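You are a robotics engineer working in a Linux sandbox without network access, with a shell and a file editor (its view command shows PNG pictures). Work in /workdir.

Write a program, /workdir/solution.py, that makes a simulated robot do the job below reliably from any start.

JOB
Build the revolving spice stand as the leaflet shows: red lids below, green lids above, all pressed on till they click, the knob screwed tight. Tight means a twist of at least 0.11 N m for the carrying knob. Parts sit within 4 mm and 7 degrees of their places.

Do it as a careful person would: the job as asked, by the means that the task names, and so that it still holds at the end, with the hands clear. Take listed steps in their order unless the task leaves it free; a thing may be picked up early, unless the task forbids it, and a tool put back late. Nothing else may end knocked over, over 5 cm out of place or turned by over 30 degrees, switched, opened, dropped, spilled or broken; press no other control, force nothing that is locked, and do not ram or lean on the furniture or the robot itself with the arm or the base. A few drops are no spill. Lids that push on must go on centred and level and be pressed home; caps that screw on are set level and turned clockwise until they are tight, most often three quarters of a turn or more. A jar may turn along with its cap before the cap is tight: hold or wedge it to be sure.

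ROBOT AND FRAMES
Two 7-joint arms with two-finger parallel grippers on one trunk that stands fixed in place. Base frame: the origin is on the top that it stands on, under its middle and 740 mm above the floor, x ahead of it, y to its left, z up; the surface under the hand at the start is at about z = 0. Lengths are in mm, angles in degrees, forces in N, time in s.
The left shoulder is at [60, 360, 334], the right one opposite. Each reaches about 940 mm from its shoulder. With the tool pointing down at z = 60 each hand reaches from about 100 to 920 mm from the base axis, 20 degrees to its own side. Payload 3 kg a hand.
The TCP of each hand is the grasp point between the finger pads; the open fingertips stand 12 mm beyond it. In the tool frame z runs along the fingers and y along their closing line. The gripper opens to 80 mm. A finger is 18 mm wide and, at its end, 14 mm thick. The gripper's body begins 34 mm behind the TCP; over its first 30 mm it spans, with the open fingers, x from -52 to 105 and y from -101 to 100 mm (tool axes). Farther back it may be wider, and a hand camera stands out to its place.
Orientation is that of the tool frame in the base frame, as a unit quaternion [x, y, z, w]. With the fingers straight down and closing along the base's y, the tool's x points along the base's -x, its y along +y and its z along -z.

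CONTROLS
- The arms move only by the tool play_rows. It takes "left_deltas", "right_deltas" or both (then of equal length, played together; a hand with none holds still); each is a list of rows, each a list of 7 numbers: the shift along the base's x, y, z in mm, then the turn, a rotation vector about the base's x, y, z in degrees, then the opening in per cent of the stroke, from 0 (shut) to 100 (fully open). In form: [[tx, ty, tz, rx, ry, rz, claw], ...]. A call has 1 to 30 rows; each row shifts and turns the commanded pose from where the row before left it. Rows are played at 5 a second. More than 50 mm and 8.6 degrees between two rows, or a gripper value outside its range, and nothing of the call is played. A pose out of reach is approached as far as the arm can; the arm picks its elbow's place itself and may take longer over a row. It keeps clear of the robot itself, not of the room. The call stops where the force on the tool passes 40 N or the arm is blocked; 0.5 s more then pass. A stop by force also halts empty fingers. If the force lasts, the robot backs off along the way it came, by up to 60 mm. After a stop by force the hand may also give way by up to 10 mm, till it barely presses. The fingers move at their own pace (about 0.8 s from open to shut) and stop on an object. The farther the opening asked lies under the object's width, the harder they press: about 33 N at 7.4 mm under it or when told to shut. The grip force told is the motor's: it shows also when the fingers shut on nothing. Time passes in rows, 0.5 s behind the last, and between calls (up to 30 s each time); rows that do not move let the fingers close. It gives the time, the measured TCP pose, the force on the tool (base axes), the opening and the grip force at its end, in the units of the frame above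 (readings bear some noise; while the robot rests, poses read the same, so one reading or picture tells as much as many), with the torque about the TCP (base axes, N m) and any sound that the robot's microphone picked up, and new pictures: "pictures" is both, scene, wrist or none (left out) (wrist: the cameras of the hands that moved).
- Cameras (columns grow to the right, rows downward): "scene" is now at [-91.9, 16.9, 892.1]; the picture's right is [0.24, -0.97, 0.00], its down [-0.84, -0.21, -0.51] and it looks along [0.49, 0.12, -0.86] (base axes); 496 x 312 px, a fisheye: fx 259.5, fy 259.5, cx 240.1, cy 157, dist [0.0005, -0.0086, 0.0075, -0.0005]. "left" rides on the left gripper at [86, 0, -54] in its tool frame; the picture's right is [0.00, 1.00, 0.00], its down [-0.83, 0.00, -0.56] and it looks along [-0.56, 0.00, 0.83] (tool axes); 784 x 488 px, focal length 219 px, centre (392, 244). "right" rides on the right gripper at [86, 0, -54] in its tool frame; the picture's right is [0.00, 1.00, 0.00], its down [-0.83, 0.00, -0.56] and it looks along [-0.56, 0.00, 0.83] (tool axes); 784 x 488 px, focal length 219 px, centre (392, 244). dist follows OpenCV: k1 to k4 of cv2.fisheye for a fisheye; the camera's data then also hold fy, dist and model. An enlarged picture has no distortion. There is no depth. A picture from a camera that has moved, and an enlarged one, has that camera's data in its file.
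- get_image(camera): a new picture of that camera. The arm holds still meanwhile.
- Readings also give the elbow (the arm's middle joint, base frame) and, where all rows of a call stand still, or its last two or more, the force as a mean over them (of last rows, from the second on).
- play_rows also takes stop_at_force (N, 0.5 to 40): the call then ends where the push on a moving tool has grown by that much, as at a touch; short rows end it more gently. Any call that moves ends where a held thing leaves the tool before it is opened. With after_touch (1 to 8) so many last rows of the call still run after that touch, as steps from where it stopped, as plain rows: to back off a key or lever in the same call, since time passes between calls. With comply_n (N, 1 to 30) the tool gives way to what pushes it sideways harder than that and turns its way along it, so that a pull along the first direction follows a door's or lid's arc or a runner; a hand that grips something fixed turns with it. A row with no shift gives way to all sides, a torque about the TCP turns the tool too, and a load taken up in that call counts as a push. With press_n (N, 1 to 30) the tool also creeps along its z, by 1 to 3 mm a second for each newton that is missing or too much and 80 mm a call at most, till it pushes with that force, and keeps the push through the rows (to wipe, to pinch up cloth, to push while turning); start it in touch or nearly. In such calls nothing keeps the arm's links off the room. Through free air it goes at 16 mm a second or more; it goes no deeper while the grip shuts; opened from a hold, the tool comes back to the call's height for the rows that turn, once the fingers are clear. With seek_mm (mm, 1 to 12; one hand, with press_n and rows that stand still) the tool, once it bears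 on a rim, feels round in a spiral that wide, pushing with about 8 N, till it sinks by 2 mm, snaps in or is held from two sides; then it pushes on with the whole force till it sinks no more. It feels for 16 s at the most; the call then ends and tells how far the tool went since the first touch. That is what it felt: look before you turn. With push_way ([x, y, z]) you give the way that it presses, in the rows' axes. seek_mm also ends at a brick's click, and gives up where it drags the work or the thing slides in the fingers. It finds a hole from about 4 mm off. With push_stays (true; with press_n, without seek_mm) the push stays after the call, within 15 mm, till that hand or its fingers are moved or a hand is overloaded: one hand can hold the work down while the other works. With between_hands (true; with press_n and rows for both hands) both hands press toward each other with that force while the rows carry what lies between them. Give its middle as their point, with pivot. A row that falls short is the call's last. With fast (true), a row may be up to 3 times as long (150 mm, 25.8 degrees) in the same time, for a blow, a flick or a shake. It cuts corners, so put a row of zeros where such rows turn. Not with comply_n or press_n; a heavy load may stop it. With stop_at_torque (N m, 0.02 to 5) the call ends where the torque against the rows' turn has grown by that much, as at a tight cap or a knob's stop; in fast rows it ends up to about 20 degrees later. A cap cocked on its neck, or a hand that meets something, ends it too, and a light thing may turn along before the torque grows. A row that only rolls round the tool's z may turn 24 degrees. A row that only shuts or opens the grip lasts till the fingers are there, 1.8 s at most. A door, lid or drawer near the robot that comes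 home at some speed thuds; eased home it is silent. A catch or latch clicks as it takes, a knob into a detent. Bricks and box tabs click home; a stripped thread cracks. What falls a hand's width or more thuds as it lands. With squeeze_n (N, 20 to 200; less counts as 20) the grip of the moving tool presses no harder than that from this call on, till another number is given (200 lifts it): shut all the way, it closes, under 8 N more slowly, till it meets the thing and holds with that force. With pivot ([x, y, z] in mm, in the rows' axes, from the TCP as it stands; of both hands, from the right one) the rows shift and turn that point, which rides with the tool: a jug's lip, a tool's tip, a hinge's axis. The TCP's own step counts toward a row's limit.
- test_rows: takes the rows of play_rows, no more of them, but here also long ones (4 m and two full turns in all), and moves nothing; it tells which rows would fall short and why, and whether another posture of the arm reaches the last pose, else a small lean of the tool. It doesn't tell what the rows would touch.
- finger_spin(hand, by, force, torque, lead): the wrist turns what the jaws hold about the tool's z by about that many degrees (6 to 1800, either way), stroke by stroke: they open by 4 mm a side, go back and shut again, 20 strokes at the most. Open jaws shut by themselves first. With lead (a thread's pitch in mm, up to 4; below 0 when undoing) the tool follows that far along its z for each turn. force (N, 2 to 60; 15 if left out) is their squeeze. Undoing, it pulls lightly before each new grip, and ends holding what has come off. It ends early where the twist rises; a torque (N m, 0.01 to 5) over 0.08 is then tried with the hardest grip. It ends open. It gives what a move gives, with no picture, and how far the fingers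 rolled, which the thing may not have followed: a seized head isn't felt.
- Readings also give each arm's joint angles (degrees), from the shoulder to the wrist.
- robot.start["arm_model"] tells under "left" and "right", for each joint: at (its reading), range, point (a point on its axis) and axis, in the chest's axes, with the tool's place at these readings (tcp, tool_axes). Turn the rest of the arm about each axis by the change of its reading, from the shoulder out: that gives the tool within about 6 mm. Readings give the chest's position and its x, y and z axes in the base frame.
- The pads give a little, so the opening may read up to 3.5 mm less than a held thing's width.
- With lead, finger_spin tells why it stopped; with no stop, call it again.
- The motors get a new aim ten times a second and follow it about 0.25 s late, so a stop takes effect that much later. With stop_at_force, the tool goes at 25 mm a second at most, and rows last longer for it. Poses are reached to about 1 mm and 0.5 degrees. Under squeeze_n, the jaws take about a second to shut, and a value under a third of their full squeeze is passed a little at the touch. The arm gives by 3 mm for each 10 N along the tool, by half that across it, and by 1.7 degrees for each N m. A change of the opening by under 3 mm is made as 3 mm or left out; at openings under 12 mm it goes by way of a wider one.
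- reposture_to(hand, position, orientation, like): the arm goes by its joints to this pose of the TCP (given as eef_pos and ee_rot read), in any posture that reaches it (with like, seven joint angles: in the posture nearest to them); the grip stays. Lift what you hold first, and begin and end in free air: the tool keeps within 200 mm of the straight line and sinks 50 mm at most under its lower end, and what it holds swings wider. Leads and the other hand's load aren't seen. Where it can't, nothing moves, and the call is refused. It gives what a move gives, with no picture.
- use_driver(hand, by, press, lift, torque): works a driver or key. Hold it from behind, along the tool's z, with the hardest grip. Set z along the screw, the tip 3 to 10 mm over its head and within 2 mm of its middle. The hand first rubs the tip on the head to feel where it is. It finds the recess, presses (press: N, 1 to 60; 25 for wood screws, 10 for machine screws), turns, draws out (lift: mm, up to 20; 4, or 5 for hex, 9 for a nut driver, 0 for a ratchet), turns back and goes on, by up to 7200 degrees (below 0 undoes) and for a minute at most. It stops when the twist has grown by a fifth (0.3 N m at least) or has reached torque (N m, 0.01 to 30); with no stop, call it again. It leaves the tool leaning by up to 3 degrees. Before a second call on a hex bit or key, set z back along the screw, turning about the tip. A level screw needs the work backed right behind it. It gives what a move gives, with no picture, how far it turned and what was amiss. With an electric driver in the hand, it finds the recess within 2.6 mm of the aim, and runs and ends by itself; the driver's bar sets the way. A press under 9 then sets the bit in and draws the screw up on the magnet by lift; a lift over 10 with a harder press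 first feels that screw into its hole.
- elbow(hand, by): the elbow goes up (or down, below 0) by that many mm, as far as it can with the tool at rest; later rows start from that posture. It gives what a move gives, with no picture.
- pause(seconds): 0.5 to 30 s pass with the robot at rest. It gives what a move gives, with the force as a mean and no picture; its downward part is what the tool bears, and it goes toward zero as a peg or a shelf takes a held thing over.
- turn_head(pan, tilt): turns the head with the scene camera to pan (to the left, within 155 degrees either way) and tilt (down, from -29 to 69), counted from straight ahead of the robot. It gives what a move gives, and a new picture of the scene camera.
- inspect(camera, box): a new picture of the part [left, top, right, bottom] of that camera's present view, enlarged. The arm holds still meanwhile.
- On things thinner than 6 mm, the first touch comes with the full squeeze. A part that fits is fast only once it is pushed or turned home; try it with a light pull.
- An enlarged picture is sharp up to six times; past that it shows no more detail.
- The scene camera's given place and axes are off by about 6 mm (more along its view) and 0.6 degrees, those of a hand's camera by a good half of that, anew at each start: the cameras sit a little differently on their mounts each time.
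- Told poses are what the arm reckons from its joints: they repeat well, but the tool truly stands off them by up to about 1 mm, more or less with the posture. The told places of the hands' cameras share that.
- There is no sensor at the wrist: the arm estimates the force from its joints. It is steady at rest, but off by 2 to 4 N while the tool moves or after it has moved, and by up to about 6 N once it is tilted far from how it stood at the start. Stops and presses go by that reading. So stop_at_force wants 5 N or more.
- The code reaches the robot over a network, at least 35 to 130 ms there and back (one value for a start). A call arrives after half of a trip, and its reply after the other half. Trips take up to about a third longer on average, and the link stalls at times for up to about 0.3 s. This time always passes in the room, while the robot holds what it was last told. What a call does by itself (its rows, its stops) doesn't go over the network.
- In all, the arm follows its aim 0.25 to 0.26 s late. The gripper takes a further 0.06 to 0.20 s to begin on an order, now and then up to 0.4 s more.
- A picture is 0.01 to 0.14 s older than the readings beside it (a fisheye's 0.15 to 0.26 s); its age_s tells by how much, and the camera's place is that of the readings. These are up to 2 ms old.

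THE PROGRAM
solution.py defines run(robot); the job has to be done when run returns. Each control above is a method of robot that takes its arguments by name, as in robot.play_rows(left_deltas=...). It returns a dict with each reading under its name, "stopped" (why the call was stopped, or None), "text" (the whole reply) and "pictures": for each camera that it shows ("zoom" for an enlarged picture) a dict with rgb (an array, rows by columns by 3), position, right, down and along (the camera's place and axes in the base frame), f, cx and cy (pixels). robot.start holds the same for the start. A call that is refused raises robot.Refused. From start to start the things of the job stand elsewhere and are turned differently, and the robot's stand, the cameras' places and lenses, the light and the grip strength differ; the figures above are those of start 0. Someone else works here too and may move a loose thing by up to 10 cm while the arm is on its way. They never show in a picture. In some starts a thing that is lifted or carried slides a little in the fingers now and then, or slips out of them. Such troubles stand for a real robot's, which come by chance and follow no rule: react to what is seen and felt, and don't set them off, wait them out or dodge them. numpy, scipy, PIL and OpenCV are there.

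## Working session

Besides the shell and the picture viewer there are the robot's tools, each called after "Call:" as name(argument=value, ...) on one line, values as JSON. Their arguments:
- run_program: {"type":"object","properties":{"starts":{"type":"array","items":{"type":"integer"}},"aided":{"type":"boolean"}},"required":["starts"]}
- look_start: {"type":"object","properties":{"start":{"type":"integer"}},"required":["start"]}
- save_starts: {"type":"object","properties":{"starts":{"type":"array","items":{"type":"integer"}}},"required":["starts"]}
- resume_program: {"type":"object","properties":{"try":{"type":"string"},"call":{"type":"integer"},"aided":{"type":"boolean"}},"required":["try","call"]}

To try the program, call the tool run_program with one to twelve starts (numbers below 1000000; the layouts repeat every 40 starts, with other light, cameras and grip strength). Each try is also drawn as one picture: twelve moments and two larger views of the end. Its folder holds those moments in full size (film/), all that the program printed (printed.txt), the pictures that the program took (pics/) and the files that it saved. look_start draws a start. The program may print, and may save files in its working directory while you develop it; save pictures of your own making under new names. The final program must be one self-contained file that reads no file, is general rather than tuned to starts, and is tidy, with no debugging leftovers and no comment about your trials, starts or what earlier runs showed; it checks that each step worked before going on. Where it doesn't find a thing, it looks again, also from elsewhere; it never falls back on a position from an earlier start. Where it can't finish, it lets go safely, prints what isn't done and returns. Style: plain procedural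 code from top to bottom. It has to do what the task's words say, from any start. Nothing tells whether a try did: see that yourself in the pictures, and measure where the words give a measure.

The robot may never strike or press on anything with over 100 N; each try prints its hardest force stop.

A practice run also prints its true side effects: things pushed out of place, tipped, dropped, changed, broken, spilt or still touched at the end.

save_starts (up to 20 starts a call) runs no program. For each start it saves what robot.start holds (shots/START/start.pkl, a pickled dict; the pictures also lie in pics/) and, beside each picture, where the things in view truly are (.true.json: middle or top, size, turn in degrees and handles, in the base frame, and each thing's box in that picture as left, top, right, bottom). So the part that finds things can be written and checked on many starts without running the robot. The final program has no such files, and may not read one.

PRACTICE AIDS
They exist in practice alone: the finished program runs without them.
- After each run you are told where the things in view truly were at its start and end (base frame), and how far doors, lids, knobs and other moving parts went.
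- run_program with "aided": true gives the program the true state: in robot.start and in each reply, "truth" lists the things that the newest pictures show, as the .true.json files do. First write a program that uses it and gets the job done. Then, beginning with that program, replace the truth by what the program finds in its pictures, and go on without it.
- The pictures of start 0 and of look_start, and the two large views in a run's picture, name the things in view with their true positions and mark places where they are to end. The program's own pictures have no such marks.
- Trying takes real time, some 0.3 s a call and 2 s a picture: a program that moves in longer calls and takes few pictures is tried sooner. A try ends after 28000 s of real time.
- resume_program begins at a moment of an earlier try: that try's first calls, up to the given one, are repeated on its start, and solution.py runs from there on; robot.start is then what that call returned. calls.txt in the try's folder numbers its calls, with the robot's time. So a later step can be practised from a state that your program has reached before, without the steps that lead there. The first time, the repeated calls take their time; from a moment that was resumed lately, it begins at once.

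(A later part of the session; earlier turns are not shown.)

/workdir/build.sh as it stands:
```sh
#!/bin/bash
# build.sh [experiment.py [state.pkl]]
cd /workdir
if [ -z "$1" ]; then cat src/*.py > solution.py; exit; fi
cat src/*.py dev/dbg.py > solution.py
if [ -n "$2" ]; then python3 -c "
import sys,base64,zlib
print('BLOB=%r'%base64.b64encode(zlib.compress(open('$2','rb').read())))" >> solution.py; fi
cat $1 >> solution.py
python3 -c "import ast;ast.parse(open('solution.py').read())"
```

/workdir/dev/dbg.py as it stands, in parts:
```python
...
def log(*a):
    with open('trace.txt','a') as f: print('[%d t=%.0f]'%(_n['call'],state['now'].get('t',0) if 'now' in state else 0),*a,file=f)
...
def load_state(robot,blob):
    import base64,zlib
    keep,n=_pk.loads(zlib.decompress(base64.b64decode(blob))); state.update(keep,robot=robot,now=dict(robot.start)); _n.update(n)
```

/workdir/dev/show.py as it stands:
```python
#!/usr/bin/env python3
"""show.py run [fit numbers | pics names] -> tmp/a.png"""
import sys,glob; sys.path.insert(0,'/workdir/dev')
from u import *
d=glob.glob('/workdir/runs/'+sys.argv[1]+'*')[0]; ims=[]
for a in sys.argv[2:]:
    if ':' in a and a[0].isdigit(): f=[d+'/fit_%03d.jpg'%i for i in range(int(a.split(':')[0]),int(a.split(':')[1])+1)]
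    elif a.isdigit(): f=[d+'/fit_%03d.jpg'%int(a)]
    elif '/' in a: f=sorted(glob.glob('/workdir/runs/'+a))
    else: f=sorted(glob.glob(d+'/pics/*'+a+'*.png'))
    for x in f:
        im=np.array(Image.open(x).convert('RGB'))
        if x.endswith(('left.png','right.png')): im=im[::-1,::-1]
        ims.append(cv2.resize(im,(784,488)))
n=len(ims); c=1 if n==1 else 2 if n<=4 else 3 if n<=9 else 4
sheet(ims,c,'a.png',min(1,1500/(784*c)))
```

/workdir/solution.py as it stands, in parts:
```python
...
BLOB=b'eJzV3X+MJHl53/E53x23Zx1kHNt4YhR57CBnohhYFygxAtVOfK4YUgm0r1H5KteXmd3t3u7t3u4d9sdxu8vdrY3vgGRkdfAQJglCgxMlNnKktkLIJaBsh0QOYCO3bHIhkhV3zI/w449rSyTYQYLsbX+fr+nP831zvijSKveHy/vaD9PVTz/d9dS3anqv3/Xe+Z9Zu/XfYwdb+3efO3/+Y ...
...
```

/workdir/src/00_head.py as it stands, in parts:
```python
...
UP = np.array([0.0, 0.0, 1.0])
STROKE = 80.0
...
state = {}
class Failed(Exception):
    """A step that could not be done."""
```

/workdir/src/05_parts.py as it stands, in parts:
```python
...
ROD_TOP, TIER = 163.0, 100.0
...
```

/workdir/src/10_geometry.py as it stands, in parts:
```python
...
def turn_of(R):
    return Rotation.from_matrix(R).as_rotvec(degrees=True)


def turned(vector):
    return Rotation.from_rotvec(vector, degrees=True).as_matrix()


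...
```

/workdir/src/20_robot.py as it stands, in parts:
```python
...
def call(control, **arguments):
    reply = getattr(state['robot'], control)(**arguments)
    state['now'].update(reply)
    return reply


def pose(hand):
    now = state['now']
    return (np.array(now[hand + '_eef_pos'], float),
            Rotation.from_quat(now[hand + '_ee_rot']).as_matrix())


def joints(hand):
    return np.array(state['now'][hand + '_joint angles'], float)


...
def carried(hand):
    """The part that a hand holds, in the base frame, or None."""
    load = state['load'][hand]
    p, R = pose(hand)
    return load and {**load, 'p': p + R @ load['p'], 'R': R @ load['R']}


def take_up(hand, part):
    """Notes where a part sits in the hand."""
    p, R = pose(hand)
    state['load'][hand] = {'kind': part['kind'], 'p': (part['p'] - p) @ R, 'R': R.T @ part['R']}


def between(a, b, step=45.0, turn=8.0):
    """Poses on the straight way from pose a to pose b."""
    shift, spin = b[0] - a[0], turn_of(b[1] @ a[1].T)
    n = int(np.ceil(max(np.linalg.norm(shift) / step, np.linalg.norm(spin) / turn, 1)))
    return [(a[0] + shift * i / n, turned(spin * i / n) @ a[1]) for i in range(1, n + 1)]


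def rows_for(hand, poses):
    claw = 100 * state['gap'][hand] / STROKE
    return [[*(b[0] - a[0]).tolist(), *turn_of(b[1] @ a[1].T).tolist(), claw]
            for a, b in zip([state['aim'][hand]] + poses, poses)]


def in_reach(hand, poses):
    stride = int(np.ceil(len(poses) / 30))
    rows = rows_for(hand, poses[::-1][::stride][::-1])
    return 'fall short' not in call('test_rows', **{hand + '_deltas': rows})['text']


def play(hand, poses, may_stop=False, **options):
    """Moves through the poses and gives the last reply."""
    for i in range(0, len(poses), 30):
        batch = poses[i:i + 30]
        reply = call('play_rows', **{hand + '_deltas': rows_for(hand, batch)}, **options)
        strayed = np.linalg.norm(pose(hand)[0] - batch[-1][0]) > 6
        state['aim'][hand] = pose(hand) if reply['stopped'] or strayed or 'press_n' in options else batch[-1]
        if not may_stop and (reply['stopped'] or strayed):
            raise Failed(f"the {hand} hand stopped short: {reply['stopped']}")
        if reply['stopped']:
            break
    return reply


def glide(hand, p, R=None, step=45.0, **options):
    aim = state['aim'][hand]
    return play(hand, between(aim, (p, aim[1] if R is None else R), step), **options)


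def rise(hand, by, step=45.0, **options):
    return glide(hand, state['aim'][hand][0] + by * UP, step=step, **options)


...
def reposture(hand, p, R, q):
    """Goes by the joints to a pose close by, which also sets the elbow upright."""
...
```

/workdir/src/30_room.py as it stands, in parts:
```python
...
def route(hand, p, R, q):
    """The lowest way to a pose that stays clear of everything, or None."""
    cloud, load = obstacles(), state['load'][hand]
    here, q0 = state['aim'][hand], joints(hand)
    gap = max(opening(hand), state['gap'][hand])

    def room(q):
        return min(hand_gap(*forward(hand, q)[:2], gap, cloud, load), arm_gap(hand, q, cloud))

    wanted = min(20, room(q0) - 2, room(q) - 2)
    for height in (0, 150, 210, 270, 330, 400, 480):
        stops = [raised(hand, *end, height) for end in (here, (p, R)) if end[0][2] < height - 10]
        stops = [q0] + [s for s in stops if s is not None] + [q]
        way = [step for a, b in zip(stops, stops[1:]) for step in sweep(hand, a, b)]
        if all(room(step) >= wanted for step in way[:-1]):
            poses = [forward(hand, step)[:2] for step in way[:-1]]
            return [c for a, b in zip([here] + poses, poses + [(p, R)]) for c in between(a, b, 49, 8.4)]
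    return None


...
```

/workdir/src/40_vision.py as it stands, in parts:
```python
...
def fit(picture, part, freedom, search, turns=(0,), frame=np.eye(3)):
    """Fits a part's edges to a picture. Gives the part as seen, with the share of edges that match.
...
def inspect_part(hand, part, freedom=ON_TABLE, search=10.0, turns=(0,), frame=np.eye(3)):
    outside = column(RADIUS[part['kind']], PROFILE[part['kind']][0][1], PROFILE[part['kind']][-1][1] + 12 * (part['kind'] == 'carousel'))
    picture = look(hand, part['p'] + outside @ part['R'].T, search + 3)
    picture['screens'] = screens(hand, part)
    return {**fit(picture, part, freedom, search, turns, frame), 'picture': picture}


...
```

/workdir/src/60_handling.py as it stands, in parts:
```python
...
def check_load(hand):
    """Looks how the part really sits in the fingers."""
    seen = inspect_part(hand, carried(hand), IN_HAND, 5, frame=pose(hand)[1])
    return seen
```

View /workdir/tmp/a.png

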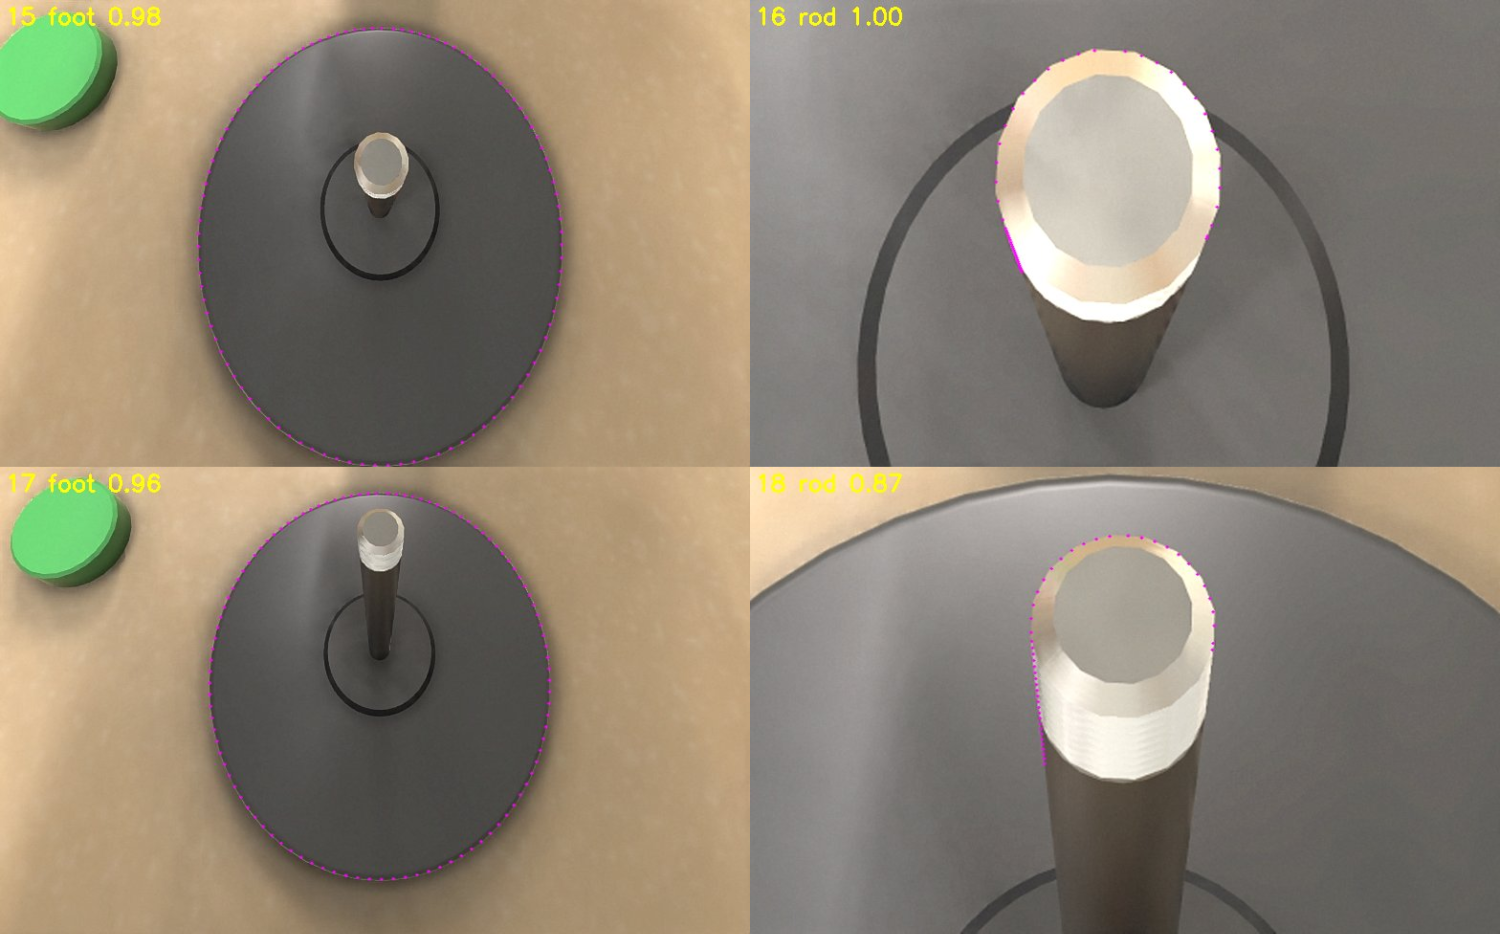

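```bash
cd /workdir; python3 - <<'E'
s=open('src/20_robot.py').read()
a=s.index('def rows_for'); b=s.index('def glide')
s=s[:a]+'''def rows_for(hand, poses):
    """Rows through the poses, in the tenths that the robot plays, and the pose where they end."""
    p, R = state['aim'][hand]
    rows = []
    for next_p, next_R in poses:
        shift, turn = np.round(next_p - p, 1), np.round(turn_of(next_R @ R.T), 1)
        rows.append([*shift.tolist(), *turn.tolist(), 100 * state['gap'][hand] / STROKE])
        p, R = p + shift, turned(turn) @ R
    return rows, (p, R)


def in_reach(hand, poses):
    stride = int(np.ceil(len(poses) / 30))
    rows = rows_for(hand, poses[::-1][::stride][::-1])[0]
    return 'fall short' not in call('test_rows', **{hand + '_deltas': rows})['text']


def play(hand, poses, may_stop=False, **options):
    """Moves through the poses and gives the last reply."""
    for i in range(0, len(poses), 30):
        rows, end = rows_for(hand, poses[i:i + 30])
        reply = call('play_rows', **{hand + '_deltas': rows}, **options)
        strayed = np.linalg.norm(pose(hand)[0] - end[0]) > 6
        state['aim'][hand] = pose(hand) if reply['stopped'] or strayed or 'press_n' in options else end
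        if not may_stop and (reply['stopped'] or strayed):
            raise Failed(f"the {hand} hand stopped short: {reply['stopped']}")
        if reply['stopped']:
            break
    return reply


'''+s[b:]
open('src/20_robot.py','w').write(s)
s=open('src/30_room.py').read()
s=s.replace("between(a, b, 49, 8.4)","between(a, b, 49, 8.3)")
open('src/30_room.py','w').write(s)
E
cat > dev/e7.py <<'E'
def run(robot):
    load_state(robot,BLOB); hand='right'
    a=state['aim'][hand]; reposture(hand,a[0]+UP,a[1],joints(hand))
    foot=[p for p in state['loose'] if p['kind']=='foot'][0]
    s=check_load(hand); take_up(hand,s)
    R=state['aim'][hand][1]
    axis=np.array([359.65,65.9,0])
    for d in ([0,0],[.7,0],[-.7,0],[0,.7],[0,-.7],[1.3,0],[-1.3,0],[0,1.3],[0,-1.3],[2,0],[-2,0],[0,2],[0,-2]):
        load=state['load'][hand]
        Rl=load['R'][:,2]; up=R@Rl; R=turned(np.degrees(np.cross(up,UP)))@R
        glide(hand,axis+[*d,0]+(ROD_TOP+8)*UP-R@load['p'],R,step=25)
        rise(hand,-6); c0=carried(hand)['p']; F0=np.array(state['now'][hand+'_ft_force'])
        rise(hand,-9,1.5); lag=pose(hand)[0]-state['aim'][hand][0]; F=np.array(state['now'][hand+'_ft_force'])
        s=inspect_part(hand,carried(hand),(3,3,3,3,3,3),2,frame=pose(hand)[1])
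        for i in range(3): s=fit(s['picture'],s,(3,3,3,3,3,3),.1,frame=pose(hand)[1])
        rise(hand,15)
        s2=inspect_part(hand,carried(hand),(3,3,3,3,3,3),2,frame=pose(hand)[1])
        for i in range(3): s2=fit(s2['picture'],s2,(3,3,3,3,3,3),.1,frame=pose(hand)[1])
        take_up(hand,s2)
        log('E',d,'before',(c0-axis)[:2],'lag',lag,'dF',F-F0,'lean',s['R'][:2,2]*57.3,'hub',s['p']-axis,'%.2f'%s['match'],'after',s2['R'][:2,2]*57.3,'%.2f'%s2['match'])
    rise(hand,20); inspect_part(hand,foot)
E
./build.sh dev/e7.py runs/010_start2/over.pkl
```

```text
(no output)
```

Call:
resume_program(try="010_start2", call=101)

```text
start 2: the program ran to its end; ended at 185 s after 82 calls; force stops 0; side effects: spice tier1 is still touched; picture: runs/015_start2/film.png
truly, at the start (base frame, mm): spice stand foot middle [359.0, 66.0, 81.0], turned -9.0 degrees; jar carousel middle [483.0, 268.0, 15.0], turned -89.0 degrees; spice jar middle [222.0, 469.0, 34.0], turned -95.0 degrees; spice jar middle [348.0, 210.0, 34.0], turned 175.0 degrees; spice jar middle [306.0, 346.0, 34.0], turned 166.0 degrees; spice jar middle [497.0, 461.0, 34.0], turned -19.0 degrees; jar carousel middle [659.0, -108.0, 15.0], turned -109.0 degrees; spice jar middle [493.0, -170.0, 34.0], turned -64.0 degrees; spice jar middle [333.0, -414.0, 34.0], turned 71.0 degrees; spice jar middle [516.0, -342.0, 34.0], turned 128.0 degrees; spice jar middle [450.0, -436.0, 34.0], turned 79.0 degrees; spacer tube middle [553.0, 401.0, 35.0], turned -120.0 degrees; jar lid middle [544.0, 42.0, 9.0], turned -7.0 degrees; jar lid middle [100.0, 37.0, 9.0], turned 68.0 degrees; jar lid middle [126.0, 199.0, 9.0], turned -4.0 degrees; jar lid middle [292.0, -188.0, 9.0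], turned -68.0 degrees
truly, at the end (base frame, mm): spice stand foot middle [359.0, 67.0, 81.0], turned -9.0 degrees; jar carousel middle [483.0, 268.0, 15.0], turned -89.0 degrees; spice jar middle [348.0, 210.0, 34.0], turned 175.0 degrees; spice jar middle [306.0, 346.0, 34.0], turned 166.0 degrees; spice jar middle [497.0, 461.0, 34.0], turned -19.0 degrees; jar carousel middle [359.0, 64.0, 207.0], turned -70.0 degrees; spice jar middle [493.0, -170.0, 34.0], turned -64.0 degrees; spice jar middle [333.0, -414.0, 34.0], turned 71.0 degrees; spice jar middle [516.0, -342.0, 34.0], turned 128.0 degrees; spice jar middle [450.0, -436.0, 34.0], turned 79.0 degrees; spacer tube middle [553.0, 401.0, 35.0], turned -120.0 degrees; jar lid middle [544.0, 42.0, 9.0], turned -7.0 degrees; jar lid middle [100.0, 37.0, 9.0], turned 68.0 degrees; jar lid middle [126.0, 199.0, 9.0], turned -4.0 degrees; jar lid middle [292.0, -188.0, 9.0], turned -68.0 degrees; jar lid middle [447.0, -253.0, 9.0], turned 95.0 degrees
```

```bash
cd /workdir; grep -E ' E |foot|rod' runs/015*/trace.txt | cut -d']' -f2-
```

```text
 E [0, 0] before [-0.16 -0.38] lag [-0.5  -0.53  0.1 ] dF [ 1.  -0.6 -2. ] lean [0.06 0.13] hub [ -0.29  -0.95 156.11] 0.55 after [0.02 0.34] 0.56
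 E [0.7, 0] before [ 0.46 -0.77] lag [-0.3  -0.43  0.2 ] dF [-0.1  0.6  0.3] lean [0.02 0.36] hub [  0.74  -0.37 156.06] 0.56 after [-0.01  0.36] 0.56
 E [-0.7, 0] before [-0.8  -0.63] lag [ 0.1  -0.33 -0.3 ] dF [0.8 0.4 1.6] lean [0.19 0.01] hub [ -0.51  -0.58 155.78] 0.57 after [0.13 0.26] 0.55
 E [0, 0.7] before [0.09 0.16] lag [-0.1  -0.43  0.2 ] dF [-1.   1.7  0.9] lean [0.14 0.28] hub [  0.1    0.28 156.3 ] 0.55 after [0.13 0.3 ] 0.55
 E [0, -0.7] before [ 0.2  -0.79] lag [ 0.   -0.33 -0.3 ] dF [ 0.6  0.9 -1.6] lean [0.11 0.31] hub [ -0.04  -0.89 155.6 ] 0.54 after [0.41 0.5 ] 0.10
 E [1.3, 0] before [ 0.9  -0.45] lag [-0.5  -0.43  0.3 ] dF [ 1.7 -1.  -0.6] lean [-0.41  2.42] hub [  0.98   0.1  153.27] 0.48 after [ 0.03 -0.55] 0.11
 E [-1.3, 0] before [-1.18  0.18] lag [ 0.5  -0.73 -0.2 ] dF [-1.8  0.3 -1.1] lean [0.02 0.09] hub [ -0.89  -0.6  155.93] 0.09 after [-0.64 -0.23] 0.09
 E [0, 1.3] before [-0.09  0.5 ] lag [ 0.3  -1.63  2.4 ] dF [ 0.4 -7.7  7.3] lean [ 0.17 -3.02] hub [  1.09   2.45 161.57] 0.55 after [-0.01 -2.66] 0.31
 E [0, -1.3] before [-0.2  -1.87] lag [-0.2   0.27  0.3 ] dF [0.1 0.  0.1] lean [ 0.47 -0.21] hub [ -0.15  -0.87 156.51] 0.55 after [ 0.5  -0.12] 0.54
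 E [2, 0] before [ 1.81 -0.17] lag [-0.8  -0.33 -0.3 ] dF [-2.8  0.   1. ] lean [-0.01 -0.29] hub [  1.09  -0.21 155.79] 0.54 after [-0.11 -0.28] 0.52
 E [-2, 0] before [-1.97 -0.17] lag [ 1.   -0.73  0.6 ] dF [3.  0.4 2.2] lean [-0.15 -0.34] hub [ -0.57  -0.71 156.67] 0.53 after [-0.01 -0.12] 0.53
 E [0, 2] before [0.21 1.65] lag [-0.   -0.93  2.9 ] dF [-0.5 -5.5  7.8] lean [-0.33 -1.55] hub [  0.32   1.38 160.56] 0.53 after [ 0.02 -1.19] 0.52
 E [0, -2] before [ 0.17 -2.16] lag [0.3  1.07 0.4 ] dF [0.3 2.6 1.8] lean [ 0.15 -0.53] hub [ -0.1   -1.19 157.03] 0.51 after [ 0.29 -0.33] 0.51
 fit 118 foot match 0.59 p [359.99  66.26  -0.49] moved [-0.01  0.26 -0.49] turn [-0.    0.    0.09]
```

```bash
cd /workdir; sed -n '34,60p' runs/015*/trace.txt | cut -c1-170; dev/show.py 015 49 53 57 61
```

```text
[127 t=141] fit 43 carousel match 0.55 p [359.53  65.88 170.48] moved [-0.01 -0.    0.  ] turn [ 0. -0. -0.]
[127 t=141] fit 44 carousel match 0.55 p [359.53  65.88 170.48] moved [ 0. -0. -0.] turn [ 0. -0.  0.]
[127 t=141] fit 45 carousel match 0.55 p [359.53  65.88 170.48] moved [0. 0. 0.] turn [-0.  0. -0.]
[127 t=141] E [0, 0.7] before [0.09 0.16] lag [-0.1  -0.43  0.2 ] dF [-1.   1.7  0.9] lean [0.14 0.28] hub [  0.1    0.28 156.3 ] 0.55 after [0.13 0.3 ] 0.55
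[131 t=145] fit 46 carousel match 0.54 p [359.61  65.01 155.61] moved [-0.23 -0.   -0.22] turn [ 0.02  0.01 -0.01]
[131 t=145] fit 47 carousel match 0.54 p [359.61  65.02 155.6 ] moved [-0.01  0.    0.01] turn [-0.  0. -0.]
[131 t=145] fit 48 carousel match 0.54 p [359.61  65.01 155.61] moved [ 0. -0. -0.] turn [ 0. -0.  0.]
[131 t=145] fit 49 carousel match 0.54 p [359.61  65.01 155.6 ] moved [-0.  0.  0.] turn [ 0.  0. -0.]
[133 t=146] fit 50 carousel match 0.09 p [357.24  64.5  171.63] moved [ 0.17  2.42 -0.94] turn [-0.15  0.   -0.6 ]
[133 t=146] fit 51 carousel match 0.10 p [357.43  64.98 171.61] moved [-0.47 -0.24  0.02] turn [ 0.08  0.06 -0.21]
[133 t=146] fit 52 carousel match 0.10 p [357.49  65.24 171.57] moved [-0.25 -0.08  0.04] turn [-0.15  0.12 -0.18]
[133 t=146] fit 53 carousel match 0.10 p [357.56  65.45 171.46] moved [-0.21 -0.09  0.11] turn [-0.09 -0.01 -0.13]
[133 t=146] E [0, -0.7] before [ 0.2  -0.79] lag [ 0.   -0.33 -0.3 ] dF [ 0.6  0.9 -1.6] lean [0.11 0.31] hub [ -0.04  -0.89 155.6 ] 0.54 after [0.41 0.5 ] 0.10
[137 t=150] fit 54 carousel match 0.15 p [362.41  66.84 153.86] moved [-1.23 -2.06  2.47] turn [0.45 0.04 0.55]
[137 t=150] fit 55 carousel match 0.16 p [362.49  67.95 153.4 ] moved [-1.09 -0.18  0.47] turn [0.38 0.08 0.61]
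[137 t=150] fit 56 carousel match 0.22 p [362.47  67.9  153.09] moved [0.06 0.03 0.31] turn [-0.03  0.83 -0.01]
[137 t=150] fit 57 carousel match 0.48 p [360.63  66.   153.27] moved [ 1.73  2.   -0.22] turn [-0.59  1.51 -2.43]
[139 t=151] fit 58 carousel match 0.11 p [360.14  65.51 171.19] moved [-0.28  0.79 -0.19] turn [ 0.21 -0.48  0.2 ]
[139 t=151] fit 59 carousel match 0.12 p [360.23  65.53 171.17] moved [-0.01 -0.1   0.02] turn [-0.09  0.01 -0.15]
[139 t=151] fit 60 carousel match 0.11 p [360.22  65.52 171.12] moved [0.01 0.01 0.05] turn [ 0.02 -0.08 -0.23]
[139 t=151] fit 61 carousel match 0.11 p [360.24  65.5  171.12] moved [ 0.02 -0.02  0.  ] turn [-0.01  0.01  0.04]
[139 t=151] E [1.3, 0] before [ 0.9  -0.45] lag [-0.5  -0.43  0.3 ] dF [ 1.7 -1.  -0.6] lean [-0.41  2.42] hub [  0.98   0.1  153.27] 0.48 after [ 0.03 -0.55] 0.11
[143 t=154] fit 62 carousel match 0.10 p [358.68  65.17 155.95] moved [-0.03  0.22 -0.04] turn [-0.18  0.16 -0.16]
[143 t=154] fit 63 carousel match 0.11 p [358.64  65.16 155.98] moved [ 0.01  0.04 -0.03] turn [-0.02  0.01 -0.03]
[143 t=154] fit 64 carousel match 0.11 p [358.61  65.16 156.  ] moved [ 0.    0.03 -0.01] turn [-0.02 -0.01 -0.02]
[143 t=154] fit 65 carousel match 0.09 p [358.76  65.3  155.93] moved [-0.13 -0.16  0.07] turn [ 0.04 -0.01  0.14]
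[145 t=156] fit 66 carousel match 0.09 p [357.66  65.62 170.07] moved [0.16 0.97 1.13] turn [ 0.13 -0.16 -0.4 ]
```

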